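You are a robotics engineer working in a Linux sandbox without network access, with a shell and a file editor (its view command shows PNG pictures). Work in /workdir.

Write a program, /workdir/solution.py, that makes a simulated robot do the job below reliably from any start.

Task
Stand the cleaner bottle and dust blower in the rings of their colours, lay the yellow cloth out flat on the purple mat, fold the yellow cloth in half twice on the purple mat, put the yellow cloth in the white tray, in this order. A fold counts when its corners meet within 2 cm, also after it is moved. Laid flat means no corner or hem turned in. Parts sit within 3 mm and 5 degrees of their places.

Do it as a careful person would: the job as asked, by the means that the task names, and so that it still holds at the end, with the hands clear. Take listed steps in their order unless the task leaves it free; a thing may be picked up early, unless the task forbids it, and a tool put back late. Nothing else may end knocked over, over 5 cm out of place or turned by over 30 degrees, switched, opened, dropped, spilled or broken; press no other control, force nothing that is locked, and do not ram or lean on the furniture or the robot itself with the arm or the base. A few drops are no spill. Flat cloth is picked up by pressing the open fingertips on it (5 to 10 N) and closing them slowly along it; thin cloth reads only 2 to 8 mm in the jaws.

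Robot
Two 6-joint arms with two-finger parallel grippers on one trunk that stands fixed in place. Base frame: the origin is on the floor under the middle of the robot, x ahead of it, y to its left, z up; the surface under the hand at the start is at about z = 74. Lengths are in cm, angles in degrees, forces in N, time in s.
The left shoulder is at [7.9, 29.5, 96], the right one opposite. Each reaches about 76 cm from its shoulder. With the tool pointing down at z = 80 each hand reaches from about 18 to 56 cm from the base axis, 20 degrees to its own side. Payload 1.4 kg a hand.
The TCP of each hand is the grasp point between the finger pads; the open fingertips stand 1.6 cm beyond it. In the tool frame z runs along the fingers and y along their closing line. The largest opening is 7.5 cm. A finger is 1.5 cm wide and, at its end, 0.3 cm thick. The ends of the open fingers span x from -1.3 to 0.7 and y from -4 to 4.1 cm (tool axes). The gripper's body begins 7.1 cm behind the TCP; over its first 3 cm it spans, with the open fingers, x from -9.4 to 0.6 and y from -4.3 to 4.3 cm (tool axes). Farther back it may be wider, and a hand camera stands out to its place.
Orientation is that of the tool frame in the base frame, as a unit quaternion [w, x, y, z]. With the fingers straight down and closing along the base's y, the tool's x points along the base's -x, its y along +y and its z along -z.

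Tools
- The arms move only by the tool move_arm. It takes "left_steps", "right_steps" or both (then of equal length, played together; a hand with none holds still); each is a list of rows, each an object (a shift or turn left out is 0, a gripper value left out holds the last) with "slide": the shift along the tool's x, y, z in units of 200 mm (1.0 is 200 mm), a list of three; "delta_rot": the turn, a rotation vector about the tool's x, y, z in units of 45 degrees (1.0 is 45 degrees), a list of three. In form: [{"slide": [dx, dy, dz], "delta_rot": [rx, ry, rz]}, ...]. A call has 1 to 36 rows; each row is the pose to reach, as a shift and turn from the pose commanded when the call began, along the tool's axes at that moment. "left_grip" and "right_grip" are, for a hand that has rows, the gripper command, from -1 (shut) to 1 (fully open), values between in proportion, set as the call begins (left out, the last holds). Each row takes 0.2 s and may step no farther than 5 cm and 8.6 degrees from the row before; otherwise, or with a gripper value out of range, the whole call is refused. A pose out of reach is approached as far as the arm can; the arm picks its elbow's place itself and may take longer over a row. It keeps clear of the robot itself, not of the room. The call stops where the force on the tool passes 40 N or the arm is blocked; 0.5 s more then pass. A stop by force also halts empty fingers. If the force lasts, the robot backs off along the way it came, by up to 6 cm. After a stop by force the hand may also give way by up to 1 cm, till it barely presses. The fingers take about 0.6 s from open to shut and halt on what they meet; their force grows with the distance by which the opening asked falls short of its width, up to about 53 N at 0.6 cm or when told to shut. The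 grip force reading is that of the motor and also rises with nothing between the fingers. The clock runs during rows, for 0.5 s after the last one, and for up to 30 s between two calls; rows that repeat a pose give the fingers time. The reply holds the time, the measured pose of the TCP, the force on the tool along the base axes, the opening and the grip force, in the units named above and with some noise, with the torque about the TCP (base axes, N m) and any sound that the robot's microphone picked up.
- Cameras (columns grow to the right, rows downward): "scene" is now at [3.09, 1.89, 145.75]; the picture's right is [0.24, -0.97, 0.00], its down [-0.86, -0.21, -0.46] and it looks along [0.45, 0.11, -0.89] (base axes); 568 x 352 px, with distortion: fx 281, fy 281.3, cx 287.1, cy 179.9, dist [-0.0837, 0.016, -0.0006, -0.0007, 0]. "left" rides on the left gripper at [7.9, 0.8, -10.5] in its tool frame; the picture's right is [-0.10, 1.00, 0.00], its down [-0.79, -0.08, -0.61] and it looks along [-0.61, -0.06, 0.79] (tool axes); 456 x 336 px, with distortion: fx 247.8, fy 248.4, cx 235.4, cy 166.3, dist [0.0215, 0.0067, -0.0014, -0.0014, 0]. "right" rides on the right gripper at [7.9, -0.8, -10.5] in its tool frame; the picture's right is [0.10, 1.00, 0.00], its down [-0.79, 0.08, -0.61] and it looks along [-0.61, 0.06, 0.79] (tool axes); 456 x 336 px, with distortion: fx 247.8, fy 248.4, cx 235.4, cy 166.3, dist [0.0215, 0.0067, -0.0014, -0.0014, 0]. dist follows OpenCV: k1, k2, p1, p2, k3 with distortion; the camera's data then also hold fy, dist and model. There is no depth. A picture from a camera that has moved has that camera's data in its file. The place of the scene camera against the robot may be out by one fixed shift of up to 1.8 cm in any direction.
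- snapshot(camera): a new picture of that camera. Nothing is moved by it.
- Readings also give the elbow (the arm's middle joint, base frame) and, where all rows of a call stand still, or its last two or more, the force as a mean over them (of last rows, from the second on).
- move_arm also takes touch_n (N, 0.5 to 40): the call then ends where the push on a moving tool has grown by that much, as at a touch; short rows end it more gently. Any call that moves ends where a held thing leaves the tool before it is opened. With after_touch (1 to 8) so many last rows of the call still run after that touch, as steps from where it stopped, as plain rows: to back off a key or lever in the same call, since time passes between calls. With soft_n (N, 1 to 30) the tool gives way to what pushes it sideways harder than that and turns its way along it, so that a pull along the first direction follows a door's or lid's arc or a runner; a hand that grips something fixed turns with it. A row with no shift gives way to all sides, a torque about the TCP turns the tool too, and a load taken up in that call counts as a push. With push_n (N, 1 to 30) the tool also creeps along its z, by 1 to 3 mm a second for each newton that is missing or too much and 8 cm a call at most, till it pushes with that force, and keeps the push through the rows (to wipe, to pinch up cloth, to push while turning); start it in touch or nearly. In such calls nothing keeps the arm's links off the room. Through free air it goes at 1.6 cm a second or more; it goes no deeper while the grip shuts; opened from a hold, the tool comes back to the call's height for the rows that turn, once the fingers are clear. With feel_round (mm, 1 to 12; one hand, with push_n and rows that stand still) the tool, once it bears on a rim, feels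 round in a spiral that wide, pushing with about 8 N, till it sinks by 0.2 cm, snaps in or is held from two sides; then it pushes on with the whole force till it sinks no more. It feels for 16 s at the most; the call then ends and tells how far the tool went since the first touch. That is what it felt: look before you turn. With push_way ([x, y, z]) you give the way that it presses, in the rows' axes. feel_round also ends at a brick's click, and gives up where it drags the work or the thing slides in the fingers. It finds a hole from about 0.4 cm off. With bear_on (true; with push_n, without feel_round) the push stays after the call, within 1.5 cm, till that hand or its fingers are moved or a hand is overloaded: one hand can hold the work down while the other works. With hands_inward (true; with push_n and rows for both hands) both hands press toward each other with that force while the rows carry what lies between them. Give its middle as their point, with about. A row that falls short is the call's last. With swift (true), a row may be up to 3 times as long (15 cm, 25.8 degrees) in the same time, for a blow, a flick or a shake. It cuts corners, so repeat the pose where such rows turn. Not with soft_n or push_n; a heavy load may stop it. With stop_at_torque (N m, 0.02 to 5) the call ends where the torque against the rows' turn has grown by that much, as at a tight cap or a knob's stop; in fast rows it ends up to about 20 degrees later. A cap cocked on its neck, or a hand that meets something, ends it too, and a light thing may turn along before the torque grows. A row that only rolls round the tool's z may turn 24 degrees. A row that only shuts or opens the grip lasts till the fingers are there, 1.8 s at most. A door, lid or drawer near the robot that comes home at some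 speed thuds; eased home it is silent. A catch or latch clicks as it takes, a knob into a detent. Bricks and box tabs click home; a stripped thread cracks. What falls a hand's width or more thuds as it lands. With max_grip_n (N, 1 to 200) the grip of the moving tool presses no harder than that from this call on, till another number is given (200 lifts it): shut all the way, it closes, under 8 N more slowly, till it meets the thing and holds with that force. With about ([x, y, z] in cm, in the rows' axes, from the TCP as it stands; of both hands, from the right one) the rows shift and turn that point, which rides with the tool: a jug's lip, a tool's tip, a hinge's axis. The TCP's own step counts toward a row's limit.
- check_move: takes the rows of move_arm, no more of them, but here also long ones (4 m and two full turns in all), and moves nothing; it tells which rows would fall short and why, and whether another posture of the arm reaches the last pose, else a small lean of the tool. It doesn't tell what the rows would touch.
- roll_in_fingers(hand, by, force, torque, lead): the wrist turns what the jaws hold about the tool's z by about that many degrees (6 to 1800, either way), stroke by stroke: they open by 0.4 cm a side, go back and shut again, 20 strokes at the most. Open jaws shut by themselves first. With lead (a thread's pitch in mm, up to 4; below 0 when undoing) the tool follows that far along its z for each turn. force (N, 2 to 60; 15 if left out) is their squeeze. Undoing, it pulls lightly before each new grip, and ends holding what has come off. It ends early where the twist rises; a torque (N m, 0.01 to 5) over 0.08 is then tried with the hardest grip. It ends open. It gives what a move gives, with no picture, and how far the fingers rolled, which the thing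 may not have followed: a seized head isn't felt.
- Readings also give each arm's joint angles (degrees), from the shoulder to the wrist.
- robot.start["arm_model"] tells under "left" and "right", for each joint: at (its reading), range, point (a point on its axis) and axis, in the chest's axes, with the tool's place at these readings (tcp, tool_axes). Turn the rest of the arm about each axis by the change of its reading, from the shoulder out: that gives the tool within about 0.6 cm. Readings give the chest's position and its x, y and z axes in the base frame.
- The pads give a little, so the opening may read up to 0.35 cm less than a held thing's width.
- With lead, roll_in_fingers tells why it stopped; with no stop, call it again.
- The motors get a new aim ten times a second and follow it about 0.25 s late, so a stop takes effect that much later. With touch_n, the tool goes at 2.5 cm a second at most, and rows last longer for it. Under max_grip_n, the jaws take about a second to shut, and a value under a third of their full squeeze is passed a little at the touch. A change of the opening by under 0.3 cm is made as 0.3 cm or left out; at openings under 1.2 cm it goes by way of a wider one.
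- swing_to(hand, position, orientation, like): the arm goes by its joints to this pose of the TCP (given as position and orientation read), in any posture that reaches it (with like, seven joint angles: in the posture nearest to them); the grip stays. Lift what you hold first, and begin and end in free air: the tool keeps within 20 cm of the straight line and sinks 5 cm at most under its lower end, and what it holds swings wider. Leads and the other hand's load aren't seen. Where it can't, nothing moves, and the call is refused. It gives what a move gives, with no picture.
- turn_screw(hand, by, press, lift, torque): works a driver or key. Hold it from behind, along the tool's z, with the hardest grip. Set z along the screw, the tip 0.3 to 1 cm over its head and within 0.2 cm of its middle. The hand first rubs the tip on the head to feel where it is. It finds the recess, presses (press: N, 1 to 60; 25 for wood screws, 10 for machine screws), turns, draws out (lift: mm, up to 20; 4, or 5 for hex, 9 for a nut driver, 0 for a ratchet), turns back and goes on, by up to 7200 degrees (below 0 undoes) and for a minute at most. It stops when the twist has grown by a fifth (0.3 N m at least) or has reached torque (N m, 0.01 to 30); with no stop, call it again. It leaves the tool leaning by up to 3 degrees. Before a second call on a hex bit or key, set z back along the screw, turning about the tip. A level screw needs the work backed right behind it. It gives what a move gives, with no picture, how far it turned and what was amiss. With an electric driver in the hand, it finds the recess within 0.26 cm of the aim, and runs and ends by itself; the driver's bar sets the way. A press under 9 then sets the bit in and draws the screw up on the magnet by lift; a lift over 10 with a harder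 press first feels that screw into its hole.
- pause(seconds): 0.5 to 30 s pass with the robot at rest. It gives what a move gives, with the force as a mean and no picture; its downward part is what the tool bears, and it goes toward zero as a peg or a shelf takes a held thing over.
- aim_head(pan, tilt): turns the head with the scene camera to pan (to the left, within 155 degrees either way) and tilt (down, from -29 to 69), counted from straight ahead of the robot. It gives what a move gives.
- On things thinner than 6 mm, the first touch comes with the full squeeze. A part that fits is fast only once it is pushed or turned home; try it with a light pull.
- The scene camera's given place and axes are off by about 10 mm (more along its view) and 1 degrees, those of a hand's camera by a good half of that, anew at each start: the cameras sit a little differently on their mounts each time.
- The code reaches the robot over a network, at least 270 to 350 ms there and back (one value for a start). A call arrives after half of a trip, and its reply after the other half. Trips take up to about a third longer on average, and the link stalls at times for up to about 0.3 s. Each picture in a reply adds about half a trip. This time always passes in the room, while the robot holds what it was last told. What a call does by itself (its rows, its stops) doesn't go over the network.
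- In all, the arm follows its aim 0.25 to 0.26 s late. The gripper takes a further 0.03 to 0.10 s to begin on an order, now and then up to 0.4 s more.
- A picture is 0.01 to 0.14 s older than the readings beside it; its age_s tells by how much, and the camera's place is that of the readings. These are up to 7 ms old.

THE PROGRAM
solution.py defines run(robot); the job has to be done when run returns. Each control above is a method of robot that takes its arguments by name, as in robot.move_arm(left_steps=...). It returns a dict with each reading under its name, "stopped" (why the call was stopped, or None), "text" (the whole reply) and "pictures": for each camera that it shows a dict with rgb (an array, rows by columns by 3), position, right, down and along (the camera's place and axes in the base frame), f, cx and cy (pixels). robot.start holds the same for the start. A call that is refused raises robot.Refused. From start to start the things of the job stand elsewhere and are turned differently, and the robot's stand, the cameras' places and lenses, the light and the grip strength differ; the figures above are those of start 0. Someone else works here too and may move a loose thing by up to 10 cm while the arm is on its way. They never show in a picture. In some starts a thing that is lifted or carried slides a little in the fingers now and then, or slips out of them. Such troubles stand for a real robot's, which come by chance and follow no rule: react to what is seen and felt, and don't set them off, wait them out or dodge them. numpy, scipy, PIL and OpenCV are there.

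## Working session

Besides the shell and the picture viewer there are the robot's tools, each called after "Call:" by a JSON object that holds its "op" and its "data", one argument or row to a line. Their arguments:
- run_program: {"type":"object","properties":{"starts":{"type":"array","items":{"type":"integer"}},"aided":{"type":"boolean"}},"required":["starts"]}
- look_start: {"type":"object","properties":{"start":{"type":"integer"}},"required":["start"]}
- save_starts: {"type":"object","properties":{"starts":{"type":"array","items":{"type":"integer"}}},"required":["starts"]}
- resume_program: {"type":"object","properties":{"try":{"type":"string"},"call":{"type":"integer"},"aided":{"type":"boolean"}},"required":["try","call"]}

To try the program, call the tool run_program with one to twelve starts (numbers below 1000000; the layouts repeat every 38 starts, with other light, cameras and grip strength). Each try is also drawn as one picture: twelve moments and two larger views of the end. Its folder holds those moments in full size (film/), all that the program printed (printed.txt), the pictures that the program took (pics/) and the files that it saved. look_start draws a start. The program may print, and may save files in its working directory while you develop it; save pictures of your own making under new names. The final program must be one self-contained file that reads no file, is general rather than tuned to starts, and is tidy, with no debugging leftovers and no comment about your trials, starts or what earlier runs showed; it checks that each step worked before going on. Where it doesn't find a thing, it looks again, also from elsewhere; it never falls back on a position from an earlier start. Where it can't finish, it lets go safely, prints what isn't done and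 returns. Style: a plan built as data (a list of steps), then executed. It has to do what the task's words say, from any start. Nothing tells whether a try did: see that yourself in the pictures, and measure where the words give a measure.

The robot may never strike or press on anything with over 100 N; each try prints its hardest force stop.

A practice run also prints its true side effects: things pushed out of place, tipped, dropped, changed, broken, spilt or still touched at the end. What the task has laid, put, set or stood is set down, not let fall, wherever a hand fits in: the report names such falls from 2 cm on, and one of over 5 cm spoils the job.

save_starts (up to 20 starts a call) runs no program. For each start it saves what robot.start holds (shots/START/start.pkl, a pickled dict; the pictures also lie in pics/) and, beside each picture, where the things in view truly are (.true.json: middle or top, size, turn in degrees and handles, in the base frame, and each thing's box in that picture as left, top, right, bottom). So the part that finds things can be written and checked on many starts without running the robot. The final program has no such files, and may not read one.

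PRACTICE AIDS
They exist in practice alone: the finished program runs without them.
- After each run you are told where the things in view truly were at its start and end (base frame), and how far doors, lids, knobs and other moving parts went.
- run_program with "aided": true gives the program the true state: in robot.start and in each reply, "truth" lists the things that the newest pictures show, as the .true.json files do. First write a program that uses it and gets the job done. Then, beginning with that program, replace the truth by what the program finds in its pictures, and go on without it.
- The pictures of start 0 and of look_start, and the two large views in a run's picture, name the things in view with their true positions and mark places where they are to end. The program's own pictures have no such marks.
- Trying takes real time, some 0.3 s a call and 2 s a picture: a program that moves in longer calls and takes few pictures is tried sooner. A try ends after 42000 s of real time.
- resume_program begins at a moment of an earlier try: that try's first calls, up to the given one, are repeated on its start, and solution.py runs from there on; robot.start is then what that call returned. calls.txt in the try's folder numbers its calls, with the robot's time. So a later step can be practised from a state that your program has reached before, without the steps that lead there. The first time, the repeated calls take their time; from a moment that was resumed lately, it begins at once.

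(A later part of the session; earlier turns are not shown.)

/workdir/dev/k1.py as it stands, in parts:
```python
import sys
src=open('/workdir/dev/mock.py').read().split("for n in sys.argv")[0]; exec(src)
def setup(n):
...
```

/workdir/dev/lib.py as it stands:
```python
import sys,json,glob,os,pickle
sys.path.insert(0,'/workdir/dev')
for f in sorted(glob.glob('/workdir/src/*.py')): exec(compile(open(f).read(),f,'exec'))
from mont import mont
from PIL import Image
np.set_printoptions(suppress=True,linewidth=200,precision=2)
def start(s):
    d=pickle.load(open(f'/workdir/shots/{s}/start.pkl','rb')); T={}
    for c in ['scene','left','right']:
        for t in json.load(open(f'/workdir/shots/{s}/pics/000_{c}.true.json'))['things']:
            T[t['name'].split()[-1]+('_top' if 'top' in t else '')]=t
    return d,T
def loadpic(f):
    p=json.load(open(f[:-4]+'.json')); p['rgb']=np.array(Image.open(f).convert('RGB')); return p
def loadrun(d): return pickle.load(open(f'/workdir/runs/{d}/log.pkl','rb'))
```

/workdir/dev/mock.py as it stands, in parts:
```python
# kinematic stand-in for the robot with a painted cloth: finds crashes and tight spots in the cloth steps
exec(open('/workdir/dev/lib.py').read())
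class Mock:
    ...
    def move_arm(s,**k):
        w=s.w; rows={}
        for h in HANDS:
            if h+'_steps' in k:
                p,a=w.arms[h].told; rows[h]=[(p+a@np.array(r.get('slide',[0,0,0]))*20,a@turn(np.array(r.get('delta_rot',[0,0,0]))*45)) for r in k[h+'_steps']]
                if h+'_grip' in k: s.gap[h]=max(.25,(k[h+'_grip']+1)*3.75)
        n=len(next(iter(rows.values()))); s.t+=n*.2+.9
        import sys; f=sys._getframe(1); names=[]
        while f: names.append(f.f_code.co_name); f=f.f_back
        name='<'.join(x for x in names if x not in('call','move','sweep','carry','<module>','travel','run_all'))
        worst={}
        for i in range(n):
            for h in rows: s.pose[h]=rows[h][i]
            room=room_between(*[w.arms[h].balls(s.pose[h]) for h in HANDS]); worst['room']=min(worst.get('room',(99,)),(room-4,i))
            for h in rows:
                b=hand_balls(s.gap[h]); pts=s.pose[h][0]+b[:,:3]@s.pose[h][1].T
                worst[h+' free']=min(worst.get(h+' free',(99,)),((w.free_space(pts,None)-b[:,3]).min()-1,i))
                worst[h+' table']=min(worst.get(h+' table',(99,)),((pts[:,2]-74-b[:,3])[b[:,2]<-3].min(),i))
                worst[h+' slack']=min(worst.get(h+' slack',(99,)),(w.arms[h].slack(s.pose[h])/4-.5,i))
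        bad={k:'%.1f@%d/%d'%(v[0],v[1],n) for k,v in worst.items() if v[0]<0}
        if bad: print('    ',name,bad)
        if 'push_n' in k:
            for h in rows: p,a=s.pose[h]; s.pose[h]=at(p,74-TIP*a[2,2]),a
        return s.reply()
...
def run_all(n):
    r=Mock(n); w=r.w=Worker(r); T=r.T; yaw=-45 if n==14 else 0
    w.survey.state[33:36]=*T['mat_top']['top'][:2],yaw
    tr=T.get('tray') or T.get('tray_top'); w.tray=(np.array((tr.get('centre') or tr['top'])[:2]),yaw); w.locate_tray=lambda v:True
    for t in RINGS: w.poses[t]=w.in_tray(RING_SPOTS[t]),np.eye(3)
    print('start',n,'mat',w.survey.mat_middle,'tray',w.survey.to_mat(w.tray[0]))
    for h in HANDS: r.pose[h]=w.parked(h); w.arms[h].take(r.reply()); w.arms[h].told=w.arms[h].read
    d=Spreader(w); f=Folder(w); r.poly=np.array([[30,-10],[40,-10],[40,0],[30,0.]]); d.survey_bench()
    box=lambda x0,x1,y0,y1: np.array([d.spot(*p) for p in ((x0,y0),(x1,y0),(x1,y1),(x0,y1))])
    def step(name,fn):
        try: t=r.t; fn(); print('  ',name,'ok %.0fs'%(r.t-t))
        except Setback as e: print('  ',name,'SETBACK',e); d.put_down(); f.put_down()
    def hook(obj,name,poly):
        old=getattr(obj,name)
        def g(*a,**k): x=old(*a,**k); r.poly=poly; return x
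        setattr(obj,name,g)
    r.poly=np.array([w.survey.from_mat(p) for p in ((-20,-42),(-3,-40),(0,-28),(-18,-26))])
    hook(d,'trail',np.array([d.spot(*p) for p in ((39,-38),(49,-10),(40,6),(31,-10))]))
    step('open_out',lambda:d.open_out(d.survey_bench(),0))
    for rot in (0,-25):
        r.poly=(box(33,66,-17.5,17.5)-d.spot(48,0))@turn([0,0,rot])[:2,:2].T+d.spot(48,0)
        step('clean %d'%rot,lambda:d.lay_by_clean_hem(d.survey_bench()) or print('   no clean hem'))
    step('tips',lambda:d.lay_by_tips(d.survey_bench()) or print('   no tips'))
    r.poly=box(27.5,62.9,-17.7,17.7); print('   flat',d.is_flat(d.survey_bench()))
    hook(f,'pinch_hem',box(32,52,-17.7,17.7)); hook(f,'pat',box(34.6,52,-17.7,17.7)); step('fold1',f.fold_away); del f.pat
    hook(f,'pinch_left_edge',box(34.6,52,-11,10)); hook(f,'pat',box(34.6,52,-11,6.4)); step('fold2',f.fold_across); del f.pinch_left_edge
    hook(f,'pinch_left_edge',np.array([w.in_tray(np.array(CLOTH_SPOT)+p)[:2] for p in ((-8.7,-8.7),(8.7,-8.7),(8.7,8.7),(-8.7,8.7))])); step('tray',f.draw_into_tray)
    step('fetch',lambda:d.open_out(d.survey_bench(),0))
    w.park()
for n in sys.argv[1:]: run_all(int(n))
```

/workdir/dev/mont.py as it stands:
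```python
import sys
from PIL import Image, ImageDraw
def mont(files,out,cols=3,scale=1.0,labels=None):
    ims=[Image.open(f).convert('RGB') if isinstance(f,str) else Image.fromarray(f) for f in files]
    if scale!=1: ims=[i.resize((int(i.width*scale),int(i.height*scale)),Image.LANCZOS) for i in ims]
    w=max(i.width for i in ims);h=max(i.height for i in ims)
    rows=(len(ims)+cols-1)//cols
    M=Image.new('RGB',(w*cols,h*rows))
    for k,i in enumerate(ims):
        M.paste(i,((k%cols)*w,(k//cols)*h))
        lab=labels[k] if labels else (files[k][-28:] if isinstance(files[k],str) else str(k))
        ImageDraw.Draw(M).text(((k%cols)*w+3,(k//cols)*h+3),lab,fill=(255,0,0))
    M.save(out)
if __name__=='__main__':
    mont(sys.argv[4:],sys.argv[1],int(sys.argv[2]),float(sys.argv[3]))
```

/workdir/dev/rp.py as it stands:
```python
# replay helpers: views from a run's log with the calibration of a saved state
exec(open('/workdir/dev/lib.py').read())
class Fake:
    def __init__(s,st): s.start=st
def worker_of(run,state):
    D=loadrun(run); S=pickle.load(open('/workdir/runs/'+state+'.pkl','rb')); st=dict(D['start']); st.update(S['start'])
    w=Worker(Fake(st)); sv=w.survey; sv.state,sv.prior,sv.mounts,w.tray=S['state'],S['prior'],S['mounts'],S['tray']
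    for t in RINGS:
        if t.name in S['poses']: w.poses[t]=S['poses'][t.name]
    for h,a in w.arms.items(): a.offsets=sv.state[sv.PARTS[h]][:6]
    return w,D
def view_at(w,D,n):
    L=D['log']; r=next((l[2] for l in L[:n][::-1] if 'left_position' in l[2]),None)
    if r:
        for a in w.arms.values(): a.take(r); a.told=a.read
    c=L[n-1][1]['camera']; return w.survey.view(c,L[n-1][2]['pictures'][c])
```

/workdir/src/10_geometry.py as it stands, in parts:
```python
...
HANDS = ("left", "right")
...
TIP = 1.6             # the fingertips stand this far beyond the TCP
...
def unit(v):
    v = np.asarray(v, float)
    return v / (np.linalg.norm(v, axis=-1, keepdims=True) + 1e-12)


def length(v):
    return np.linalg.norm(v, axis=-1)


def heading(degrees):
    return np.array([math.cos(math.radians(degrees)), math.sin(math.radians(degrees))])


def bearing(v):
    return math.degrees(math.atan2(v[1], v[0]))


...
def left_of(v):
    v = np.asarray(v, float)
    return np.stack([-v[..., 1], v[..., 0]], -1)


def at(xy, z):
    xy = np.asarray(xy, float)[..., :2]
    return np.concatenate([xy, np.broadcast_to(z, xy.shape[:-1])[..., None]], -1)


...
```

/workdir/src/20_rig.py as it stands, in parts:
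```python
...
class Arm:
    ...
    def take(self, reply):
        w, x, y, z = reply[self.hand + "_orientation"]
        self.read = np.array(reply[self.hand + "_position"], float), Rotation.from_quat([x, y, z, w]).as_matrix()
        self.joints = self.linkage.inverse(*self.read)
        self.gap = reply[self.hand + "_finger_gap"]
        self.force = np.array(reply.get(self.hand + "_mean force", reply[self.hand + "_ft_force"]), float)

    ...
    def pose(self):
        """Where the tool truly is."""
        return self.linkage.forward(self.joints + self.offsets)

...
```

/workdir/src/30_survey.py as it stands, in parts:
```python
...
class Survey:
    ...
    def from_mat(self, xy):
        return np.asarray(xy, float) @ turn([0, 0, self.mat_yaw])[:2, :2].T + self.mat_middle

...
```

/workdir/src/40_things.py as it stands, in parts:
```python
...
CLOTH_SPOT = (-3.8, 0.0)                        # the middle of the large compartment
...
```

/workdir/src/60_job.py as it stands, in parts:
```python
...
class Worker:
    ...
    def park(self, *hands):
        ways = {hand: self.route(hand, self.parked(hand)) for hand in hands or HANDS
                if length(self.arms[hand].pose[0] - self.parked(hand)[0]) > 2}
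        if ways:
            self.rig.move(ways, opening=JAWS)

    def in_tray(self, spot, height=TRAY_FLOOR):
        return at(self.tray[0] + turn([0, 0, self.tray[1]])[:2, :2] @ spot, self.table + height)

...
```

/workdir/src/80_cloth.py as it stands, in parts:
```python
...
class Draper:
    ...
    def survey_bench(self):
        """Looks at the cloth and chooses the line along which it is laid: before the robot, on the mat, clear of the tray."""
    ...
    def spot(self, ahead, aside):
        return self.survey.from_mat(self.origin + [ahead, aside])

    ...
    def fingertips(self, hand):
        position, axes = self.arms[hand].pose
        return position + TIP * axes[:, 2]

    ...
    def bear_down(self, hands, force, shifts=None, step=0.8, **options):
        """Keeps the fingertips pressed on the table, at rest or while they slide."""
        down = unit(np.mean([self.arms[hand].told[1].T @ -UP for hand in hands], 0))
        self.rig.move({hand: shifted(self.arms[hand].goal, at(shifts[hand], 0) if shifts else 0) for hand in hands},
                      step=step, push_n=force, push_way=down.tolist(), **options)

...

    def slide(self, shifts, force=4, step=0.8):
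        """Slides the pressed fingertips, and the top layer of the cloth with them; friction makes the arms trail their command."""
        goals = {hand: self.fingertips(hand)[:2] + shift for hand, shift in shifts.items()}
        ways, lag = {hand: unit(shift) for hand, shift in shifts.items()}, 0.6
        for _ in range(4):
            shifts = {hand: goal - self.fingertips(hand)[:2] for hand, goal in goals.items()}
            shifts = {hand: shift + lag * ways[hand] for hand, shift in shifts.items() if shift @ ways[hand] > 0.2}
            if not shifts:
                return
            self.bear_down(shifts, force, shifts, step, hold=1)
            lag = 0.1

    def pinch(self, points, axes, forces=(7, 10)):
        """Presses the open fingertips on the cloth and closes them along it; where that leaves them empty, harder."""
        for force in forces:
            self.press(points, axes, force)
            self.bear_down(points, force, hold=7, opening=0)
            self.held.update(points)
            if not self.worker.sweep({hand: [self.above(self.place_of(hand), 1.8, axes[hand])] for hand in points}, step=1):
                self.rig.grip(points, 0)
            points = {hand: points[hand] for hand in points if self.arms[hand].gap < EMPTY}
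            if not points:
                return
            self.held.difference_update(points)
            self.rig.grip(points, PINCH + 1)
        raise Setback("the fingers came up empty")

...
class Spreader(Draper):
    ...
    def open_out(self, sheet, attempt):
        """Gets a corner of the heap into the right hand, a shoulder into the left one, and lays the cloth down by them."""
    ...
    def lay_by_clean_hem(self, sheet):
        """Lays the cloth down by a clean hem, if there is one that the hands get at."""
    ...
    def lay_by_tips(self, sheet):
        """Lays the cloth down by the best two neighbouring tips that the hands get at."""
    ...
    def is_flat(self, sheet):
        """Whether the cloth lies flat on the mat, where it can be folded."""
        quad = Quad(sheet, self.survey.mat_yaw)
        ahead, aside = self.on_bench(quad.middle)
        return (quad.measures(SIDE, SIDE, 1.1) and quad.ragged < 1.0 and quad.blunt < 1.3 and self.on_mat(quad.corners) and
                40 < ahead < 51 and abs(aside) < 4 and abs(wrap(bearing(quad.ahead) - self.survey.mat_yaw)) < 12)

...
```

View /workdir/view/a.png

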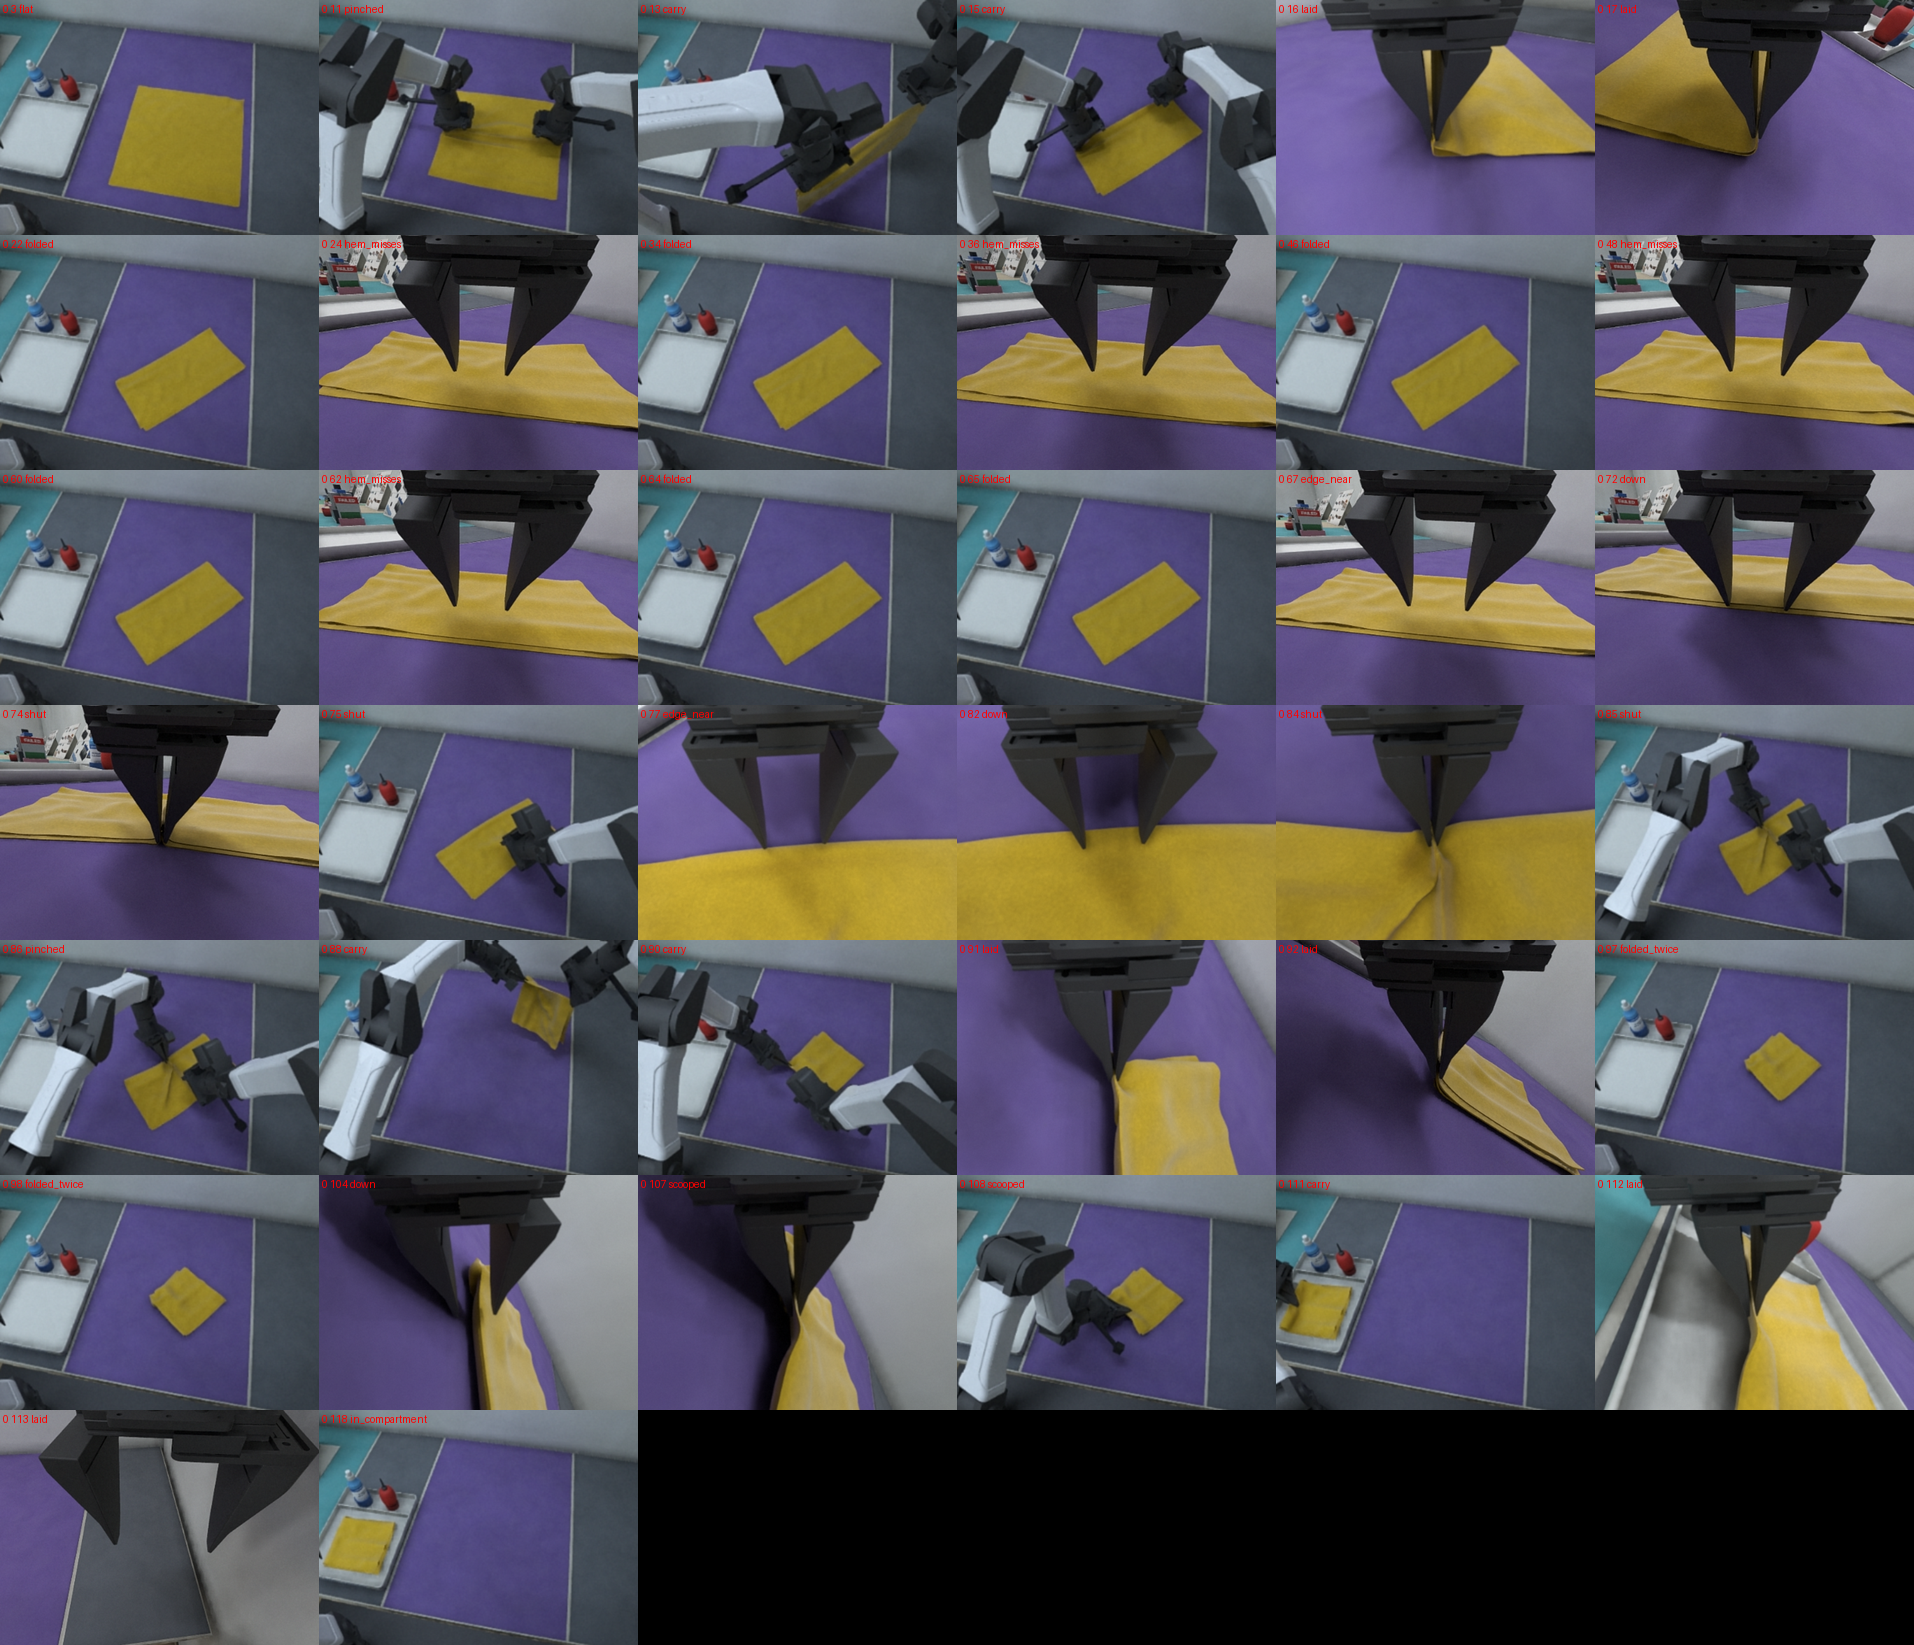

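```bash
cd /workdir && cat > dev/t9.py <<'E'
exec(open('/workdir/dev/rp.py').read())
run=sys.argv[1]; w,D=worker_of(run,sys.argv[2]); way=heading(float(sys.argv[3]))
for n in range(int(sys.argv[4]),int(sys.argv[5])+1):
    name,kw,r,_=D['log'][n-1]
    if 'left_position' not in r or name=='snapshot': print(n,name,kw); continue
    for a in w.arms.values(): a.take(r)
    out=[]
    for h,a in w.arms.items():
        p=a.pose[0]+TIP*a.pose[1][:,2]; out.append('%s al %.2f as %.2f h %.2f F %s'%(h[0],p[:2]@way,p[:2]@left_of(way),p[2]-w.table,a.force.round(1)))
    print(n,{k:v for k,v in kw.items() if k!='push_way'},*out)
E
python dev/t9.py 088_start0 018_start0/stood 45 25 60
```

```text
25 {'max_grip_n': 200, 'left_steps': 20, 'left_grip': -1.0, 'right_steps': 20, 'right_grip': -1.0} l al 37.52 as -13.47 h 3.75 F [-1.8  0.5  1.7] r al 37.36 as -38.74 h 3.87 F [-5.1 -2.5  0.1]
26 {'left_steps': 1, 'right_steps': 1} l al 37.45 as -13.55 h 2.72 F [-0.7  0.5  1.4] r al 37.00 as -38.97 h 2.81 F [0.1 0.  2.3]
27 {'left_steps': 3, 'right_steps': 3} l al 37.56 as -13.69 h 1.01 F [-0.6  0.4  2. ] r al 37.17 as -38.99 h 1.00 F [0.  0.3 1. ]
28 {'push_n': 4, 'left_steps': 4, 'right_steps': 4} l al 37.48 as -13.69 h 0.45 F [-0.   0.4  1.5] r al 37.26 as -39.00 h 0.09 F [-4.1 -2.4  0.9]
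29 {'push_n': 4, 'left_steps': 4, 'right_steps': 4} l al 37.46 as -13.64 h 0.16 F [0.2 0.4 5.2] r al 37.38 as -39.06 h -0.12 F [-4.2 -2.6  3.8]
30 {'push_n': 4, 'right_steps': 4, 'left_steps': 4} l al 37.31 as -13.71 h 0.20 F [3.7 2.1 6.1] r al 38.61 as -39.00 h -0.09 F [-3.9 -2.7  5.8]
31 {'push_n': 4, 'left_steps': 2} l al 36.99 as -13.76 h 0.21 F [4.1 2.1 5.7] r al 38.60 as -39.01 h -0.10 F [-2.2 -2.1  5.5]
32 {'left_steps': 3, 'right_steps': 3} l al 36.32 as -13.45 h 4.88 F [ 1.4  0.2 -3.4] r al 38.91 as -39.06 h 4.15 F [-2.9 -2.  -1.3]
33 {'left_steps': 20, 'left_grip': 1.0, 'right_steps': 20, 'right_grip': 1.0} l al 42.15 as 15.84 h 24.41 F [-0.1 -0.8  0.7] r al -7.91 as -39.42 h 24.76 F [-0.8 -0.6 -1.3]
34 snapshot {'camera': 'scene'}
35 {'max_grip_n': 200, 'right_steps': 15, 'right_grip': 0.06666666666666665} l al 42.13 as 15.84 h 24.41 F [-0.4  0.2  0.6] r al 24.08 as -26.45 h 5.56 F [-1.3 -2.1  1. ]
36 snapshot {'camera': 'right'}
37 {'max_grip_n': 200, 'left_steps': 20, 'left_grip': -1.0, 'right_steps': 20, 'right_grip': -1.0} l al 37.36 as -13.70 h 3.62 F [-0.2 -0.4  1.2] r al 38.15 as -38.93 h 4.10 F [-4.9 -2.1 -0.3]
38 {'left_steps': 1, 'right_steps': 1} l al 37.55 as -13.57 h 2.72 F [-1.7  0.   1.8] r al 37.98 as -38.96 h 2.72 F [3.1 2.5 0.4]
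39 {'left_steps': 3, 'right_steps': 3} l al 37.58 as -13.57 h 1.04 F [-1.2  0.9  0.8] r al 38.02 as -39.06 h 0.92 F [-3.3 -2.6  1.5]
40 {'push_n': 4, 'left_steps': 4, 'right_steps': 4} l al 37.51 as -13.62 h 0.43 F [-0.2  0.1  1.6] r al 38.12 as -39.12 h 0.08 F [-4.4 -2.6  0.8]
41 {'push_n': 4, 'left_steps': 4, 'right_steps': 4} l al 37.47 as -13.60 h 0.12 F [-0.4  0.1  6. ] r al 38.21 as -39.14 h -0.11 F [-4.4 -2.7  4.4]
42 {'push_n': 4, 'left_steps': 4, 'right_steps': 4} l al 37.50 as -13.61 h 0.15 F [-0.7  0.2  6.3] r al 38.24 as -39.15 h -0.11 F [-5.4 -3.2  5.9]
43 {'push_n': 4, 'right_steps': 3, 'left_steps': 3} l al 37.21 as -13.68 h 0.20 F [3.5 0.5 6. ] r al 39.52 as -39.09 h -0.08 F [-4.8 -2.6  4.3]
44 {'left_steps': 3, 'right_steps': 3} l al 36.66 as -13.58 h 5.02 F [ 3.  -0.8 -2.5] r al 39.48 as -39.13 h 4.23 F [-0.4  0.2 -1.6]
45 {'left_steps': 20, 'left_grip': 1.0, 'right_steps': 20, 'right_grip': 1.0} l al 42.51 as 16.07 h 24.24 F [2.  0.7 0.1] r al -7.88 as -39.36 h 24.44 F [ 0.5  0.5 -1.2]
46 snapshot {'camera': 'scene'}
47 {'max_grip_n': 200, 'right_steps': 15, 'right_grip': 0.06666666666666665} l al 42.47 as 16.09 h 24.23 F [0.3 0.5 1.2] r al 24.11 as -26.93 h 5.22 F [-1.7 -2.8  0.4]
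48 snapshot {'camera': 'right'}
49 {'max_grip_n': 200, 'left_steps': 15, 'left_grip': -1.0, 'right_steps': 15, 'right_grip': -1.0} l al 29.62 as -13.82 h 3.59 F [-1.7  1.3  0.6] r al 30.76 as -39.39 h 3.95 F [-4.1 -2.4 -0.6]
50 {'left_steps': 1, 'right_steps': 1} l al 29.81 as -14.09 h 2.75 F [-1.9  0.8  1.3] r al 30.42 as -39.32 h 2.72 F [1.6 0.9 0.4]
51 {'left_steps': 3, 'right_steps': 3} l al 30.03 as -14.15 h 1.00 F [-0.7 -0.3 -0.1] r al 30.60 as -39.45 h 1.08 F [-1.1  0.2  0.1]
52 {'push_n': 4, 'left_steps': 4, 'right_steps': 4} l al 30.05 as -14.14 h 0.60 F [-0.7  0.3  1.6] r al 30.55 as -39.47 h 0.26 F [-2.4 -1.2  1.4]
53 {'push_n': 4, 'left_steps': 4, 'right_steps': 4} l al 30.01 as -14.14 h 0.26 F [-0.5  0.2  2.3] r al 30.63 as -39.47 h -0.17 F [-0.6 -0.3  3.4]
54 {'push_n': 4, 'left_steps': 4, 'right_steps': 4} l al 30.07 as -14.08 h 0.24 F [-0.2  0.   5.4] r al 30.63 as -39.48 h -0.16 F [0.9 0.8 5.9]
55 {'push_n': 4, 'right_steps': 3, 'left_steps': 3} l al 29.78 as -14.16 h 0.25 F [2.9 1.6 7.4] r al 30.41 as -39.49 h -0.15 F [3.6 2.6 5.5]
56 {'push_n': 4, 'right_steps': 3} l al 29.78 as -14.17 h 0.25 F [3.2 1.9 7. ] r al 29.93 as -39.55 h -0.16 F [4.3 3.5 6. ]
57 {'push_n': 4, 'right_steps': 2} l al 29.78 as -14.17 h 0.25 F [2.5 0.9 6.6] r al 29.70 as -39.60 h -0.18 F [4.6 4.9 5.7]
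58 {'left_steps': 3, 'right_steps': 3} l al 29.38 as -14.30 h 4.97 F [ 0.6 -1.  -1. ] r al 28.40 as -39.36 h 4.08 F [-0.4 -0.5 -1.1]
59 {'left_steps': 18, 'left_grip': 1.0, 'right_steps': 18, 'right_grip': 1.0} l al 42.10 as 15.98 h 24.34 F [-1.4 -0.8 -1. ] r al -8.09 as -40.34 h 24.58 F [ 0.1  0.8 -1.3]
60 snapshot {'camera': 'scene'}
```

```bash
cd /workdir && python - <<'E'
s=open('src/80_cloth.py').read()
a=s.index('    def slide(self'); b=s.index('    def pinch(self')
s=s[:a]+'''    def slide(self, shifts, force=4, step=0.8):
        """Slides the pressed fingertips, and the top layer of the cloth with them; friction makes the arms trail their command."""
        goals = {hand: self.fingertips(hand)[:2] + shift for hand, shift in shifts.items()}
        ways, ahead = {hand: unit(shift) for hand, shift in shifts.items()}, {hand: -length(shift) for hand, shift in shifts.items()}
        for share in (1, 0.6, 0.6, 0.6, 0.6, 0.6, 0.6, 0.6):
            rests = {hand: (goal - self.fingertips(hand)[:2]) @ ways[hand] for hand, goal in goals.items()}
            rests = {hand: max(share * rest, 0.3) for hand, rest in rests.items() if rest > 0.15 and ahead[hand] < 2.5}
            if not rests:
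                break
            self.bear_down(rests, force, {hand: rest * ways[hand] for hand, rest in rests.items()}, step, hold=1)
            ahead.update({hand: ahead[hand] + rest for hand, rest in rests.items()})
        self.bear_down(ways, force, {hand: -0.6 * max(ahead[hand], 0) * way for hand, way in ways.items()})

'''+s[b:]
open('src/80_cloth.py','w').write(s)
s=open('dev/mock.py').read()
a=s.index("    r.poly=np.array([w.survey.from_mat(p) for p in ((-20,-42)"); b=s.index("for n in sys.argv")
s=s[:a]+'''    def rect(c,way,dp,wd): return np.array([c+x*dp/2*heading(yaw+way)+y*wd/2*heading(yaw+way+90) for x,y in ((-1,-1),(1,-1),(1,1),(-1,1))])
    if 'S' in MODE:
        r.poly=np.array([w.survey.from_mat(p) for p in ((-20,-42),(-3,-40),(0,-28),(-18,-26))])
        hook(d,'trail',np.array([d.spot(*p) for p in ((39,-38),(49,-10),(40,6),(31,-10))]))
        step('open_out',lambda:d.open_out(d.survey_bench(),0))
        for rot in (0,-25):
            r.poly=rect(d.spot(49,0),rot,33,35)
            step('clean %d'%rot,lambda:d.lay_by_clean_hem(d.survey_bench()) or print('   no clean hem'))
        step('tips',lambda:d.lay_by_tips(d.survey_bench()) or print('   no tips'))
    if 'F' in MODE:
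        r.poly=rect(d.spot(max(d.near+11,35.5)+9,0),0,35.4,35.4); print('   flat',d.is_flat(d.survey_bench()))
        old=f.fold
        def fold(ahead,end,way,tilt):
            old(ahead,end,way,tilt); r.poly=rect(end-7.2*way,bearing(way)-yaw,17.7,35.4 if tilt==0 else 17.7)
        f.fold=fold; hm=f.hem_misses; answers=[0,-1,1]
        def misses(*a): hm(*a); return dict.fromkeys(HANDS,answers.pop())
        f.hem_misses=misses
        step('fold1',f.fold_once); step('fold2',f.fold_twice)
        hook(f,'scoop',rect(w.in_tray(CLOTH_SPOT)[:2],0,17.7,17.7)); step('tray',f.draw_into_tray)
    if 'T' in MODE:
        r.poly=rect(w.in_tray(CLOTH_SPOT)[:2],0,17.7,17.7); step('fetch',lambda:d.open_out(d.survey_bench(),0))
    w.park()
MODE=sys.argv[1]
for n in sys.argv[2:]: run_all(int(n))
'''
s=s.replace("for h in rows: p,a=s.pose[h]; s.pose[h]=at(p,74-TIP*a[2,2]),a","for h in rows: p,a=s.pose[h]; s.pose[h]=at(p,74-TIP*a[2,2]+abs(a[2,1])*(s.gap[h]/2+.3)),a")
open('dev/mock.py','w').write(s)
exec(open('/workdir/dev/lib.py').read())
seen={}
for n in range(38):
    d,T=start(n); seen.setdefault(tuple(T['mat_top']['top'][:2]),[]).append(n)
for k,v in sorted(seen.items()): print(k,v)
E
```

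```text
Traceback (most recent call last):
  File "<stdin>", line 50, in <module>
KeyError: 'mat_top'
```

```bash
cd /workdir && python - <<'E'
exec(open('/workdir/dev/lib.py').read())
seen={}
for n in range(38):
    d,T=start(n); seen.setdefault(tuple(T['mat_top']['top'][:2]) if 'mat_top' in T else (0,0),[]).append(n)
for k,v in sorted(seen.items()): print(k,v)
E
```

```text
(0, 0) [22, 25]
(44.7, -39.6) [14]
(49.6, -1.4) [1, 6, 29, 31]
(49.6, 3.6) [3, 7, 9, 10, 15, 16, 23, 24, 26, 36]
(49.6, 8.6) [2, 19, 32]
(54.6, -6.4) [27, 30]
(54.6, -1.4) [34]
(54.6, 3.6) [12, 17, 20, 35]
(54.6, 8.6) [0, 4, 8, 13, 18, 28, 33, 37]
(59.6, 3.6) [5, 11, 21]
```

```bash
cd /workdir && (python dev/mock.py F 1 3 2 27 34 > /tmp/m1.txt 2>&1 & python dev/mock.py F 12 0 5 14 28 > /tmp/m2.txt 2>&1; wait; cat /tmp/m1.txt /tmp/m2.txt)
```

```text
start 1 mat [49.6 -1.4] tray [-14.   38.3]
   flat True
     hover<match_hems<fold_once<step {'left free': '-2.0@3/15'}
   fold1 ok 88s
     hover<edge_near<pinch_layers<fold_twice<step {'left slack': '-4.6@15/17'}
     press<pinch_layers<fold_twice<step {'left slack': '-0.5@0/2'}
     grip<fold<fold<fold_twice<step {'left free': '-0.2@0/1'}
     fold<fold<fold_twice<step {'left free': '-0.1@0/3'}
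   fold2 ok 45s
   tray ok 34s
start 3 mat [49.6  3.6] tray [-14.   38.3]
   flat True
     hover<match_hems<fold_once<step {'left free': '-2.0@3/15'}
   fold1 ok 88s
     hover<edge_near<pinch_layers<fold_twice<step {'left slack': '-4.1@15/17'}
     press<pinch_layers<fold_twice<step {'left slack': '-0.3@0/2'}
   fold2 ok 45s
   tray ok 35s
start 2 mat [49.6  8.6] tray [-14.   38.3]
   flat True
     park<overview<survey_bench<lying<match_hems<fold_once<step {'left free': '-0.0@11/16'}
     hover<match_hems<fold_once<step {'left free': '-2.0@3/15'}
   fold1 ok 89s
   fold2 ok 45s
   tray ok 35s
start 27 mat [54.6 -6.4] tray [-14.   38.3]
   flat True
     hover<match_hems<fold_once<step {'left free': '-1.9@3/15'}
   fold1 ok 88s
     hover<edge_near<pinch_layers<fold_twice<step {'left slack': '-9.1@15/17'}
     press<pinch_layers<fold_twice<step {'left slack': '-6.4@6/7'}
     press<pinch_layers<fold_twice<step {'left slack': '-6.0@8/9'}
     bear_down<settle<press<pinch_layers<fold_twice<step {'left slack': '-1.0@0/4'}
     grip<fold<fold<fold_twice<step {'left free': '-0.8@0/1'}
     fold<fold<fold_twice<step {'left free': '-0.5@0/3'}
   fold2 ok 48s
   tray ok 34s
start 34 mat [54.6 -1.4] tray [-14.   38.3]
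   flat True
     hover<match_hems<fold_once<step {'left free': '-2.0@3/15'}
   fold1 ok 88s
     hover<edge_near<pinch_layers<fold_twice<step {'left slack': '-4.2@15/17'}
     press<pinch_layers<fold_twice<step {'left slack': '-0.4@0/2'}
     grip<fold<fold<fold_twice<step {'left free': '-0.2@0/1'}
     fold<fold<fold_twice<step {'left free': '-0.1@0/3'}
   fold2 ok 45s
   tray ok 34s
start 12 mat [54.6  3.6] tray [-14.   38.3]
   flat True
     hover<match_hems<fold_once<step {'left free': '-2.0@3/15'}
   fold1 ok 88s
     hover<edge_near<pinch_layers<fold_twice<step {'left slack': '-4.3@15/17'}
     press<pinch_layers<fold_twice<step {'left slack': '-0.3@0/2'}
   fold2 ok 45s
   tray ok 35s
start 0 mat [54.6  8.6] tray [-14.   38.3]
   flat True
     park<overview<survey_bench<lying<match_hems<fold_once<step {'left free': '-0.0@11/16'}
     hover<match_hems<fold_once<step {'left free': '-2.0@3/15'}
   fold1 ok 89s
   fold2 ok 45s
   tray ok 35s
start 5 mat [59.6  3.6] tray [-14.   38.3]
   flat True
     hover<match_hems<fold_once<step {'left free': '-1.5@3/15'}
   fold1 ok 87s
     hover<edge_near<pinch_layers<fold_twice<step {'left slack': '-13.8@15/17'}
     press<pinch_layers<fold_twice<step {'left slack': '-6.7@12/13'}
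     press<pinch_layers<fold_twice<step {'left slack': '-6.4@10/11'}
     bear_down<settle<press<pinch_layers<fold_twice<step {'left slack': '-4.2@0/5'}
     fold<fold<fold_twice<step {'room': '-0.7@9/21'}
     fold<fold<fold_twice<step {'room': '-0.1@10/26'}
   fold2 ok 48s
   tray ok 35s
start 14 mat [ 44.7 -39.6] tray [-14.    38.33]
   flat True
     hover<fold_once<step {'left slack': '-42.2@19/21'}
     press<pinch<fold_once<step {'left free': '-8.2@12/36', 'left slack': '-22.0@0/36'}
     press<pinch<fold_once<step {'left slack': '-41.3@4/5'}
     press<pinch<fold_once<step {'left free': '-7.2@16/36', 'left slack': '-21.1@0/36'}
     press<pinch<fold_once<step {'left free': '-1.5@3/36'}
     press<pinch<fold_once<step {'left slack': '-40.6@11/12'}
     bear_down<settle<press<pinch<fold_once<step {'left free': '-6.6@11/15', 'left slack': '-20.4@0/15'}
     bear_down<settle<press<pinch<fold_once<step {'left free': '-11.3@0/4', 'left slack': '-2.1@0/4'}
     bear_down<pinch<fold_once<step {'left free': '-9.8@0/8', 'left slack': '-2.1@0/8'}
     pinch<fold_once<step {'left free': '-9.8@1/2', 'left slack': '-1.8@0/2'}
     fold<fold<fold_once<step {'left free': '-9.3@0/30', 'left slack': '-0.5@0/30'}
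     fold<fold<fold_once<step {'left free': '-11.0@15/22'}
     grip<fold<fold<fold_once<step {'left free': '-8.5@0/1'}
     fold<fold<fold_once<step {'left free': '-8.5@0/6'}
     rise<fold<fold<fold_once<step {'left free': '-7.7@0/4'}
     park<overview<survey_bench<lying<match_hems<fold_once<step {'left free': '-3.0@0/22'}
     hover<hem_misses<misses<match_hems<fold_once<step {'right free': '-4.4@15/17'}
     hover<match_hems<fold_once<step {'right free': '-4.2@0/17'}
     hover<hem_misses<misses<match_hems<fold_once<step {'right free': '-4.4@15/17'}
     hover<match_hems<fold_once<step {'right free': '-4.2@0/17'}
     hover<hem_misses<misses<match_hems<fold_once<step {'right free': '-4.4@15/17'}
     park<overview<survey_bench<lying<fold_once<step {'right free': '-3.8@3/16'}
   fold1 ok 120s
     hover<edge_near<pinch_layers<fold_twice<step {'right free': '-6.5@11/13'}
     press<pinch_layers<fold_twice<step {'right free': '-7.6@0/1'}
     press<pinch_layers<fold_twice<step {'right free': '-7.6@0/3'}
     bear_down<settle<press<pinch_layers<fold_twice<step {'right free': '-7.6@0/4'}
     bear_down<settle<press<pinch_layers<fold_twice<step {'right free': '-7.6@0/4'}
     bear_down<pinch_layers<fold_twice<step {'right free': '-7.6@0/8'}
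     hover<edge_near<pinch_layers<fold_twice<step {'left slack': '-117.1@21/23'}
   fold2 SETBACK the yellow cloth is not where it was seen
     grip<put_down<step {'left slack': '-117.1@0/1'}
     rise<put_down<step {'left slack': '-93.0@0/16'}
     grip<put_down<step {'right free': '-7.6@0/1'}
     rise<put_down<step {'right free': '-7.6@0/5'}
     park<put_down<step {'right free': '-2.5@0/15'}
     put_down<step {'right free': '-2.8@11/12'}
     lower<release<put_down<step {'right free': '-5.0@3/4'}
     grip<release<put_down<step {'right free': '-5.0@0/1'}
     rise<release<put_down<step {'right free': '-3.5@0/4'}
     park<overview<survey_bench<lying<draw_into_tray<step {'right free': '-1.4@0/6'}
   tray SETBACK the yellow cloth does not lie folded twice on the mat
start 28 mat [54.6  8.6] tray [-9.6 20.1]
   flat False
   fold1 SETBACK the yellow cloth does not lie flat on the mat
   fold2 SETBACK the yellow cloth does not lie folded on the mat
   tray SETBACK the yellow cloth does not lie folded twice on the mat
```

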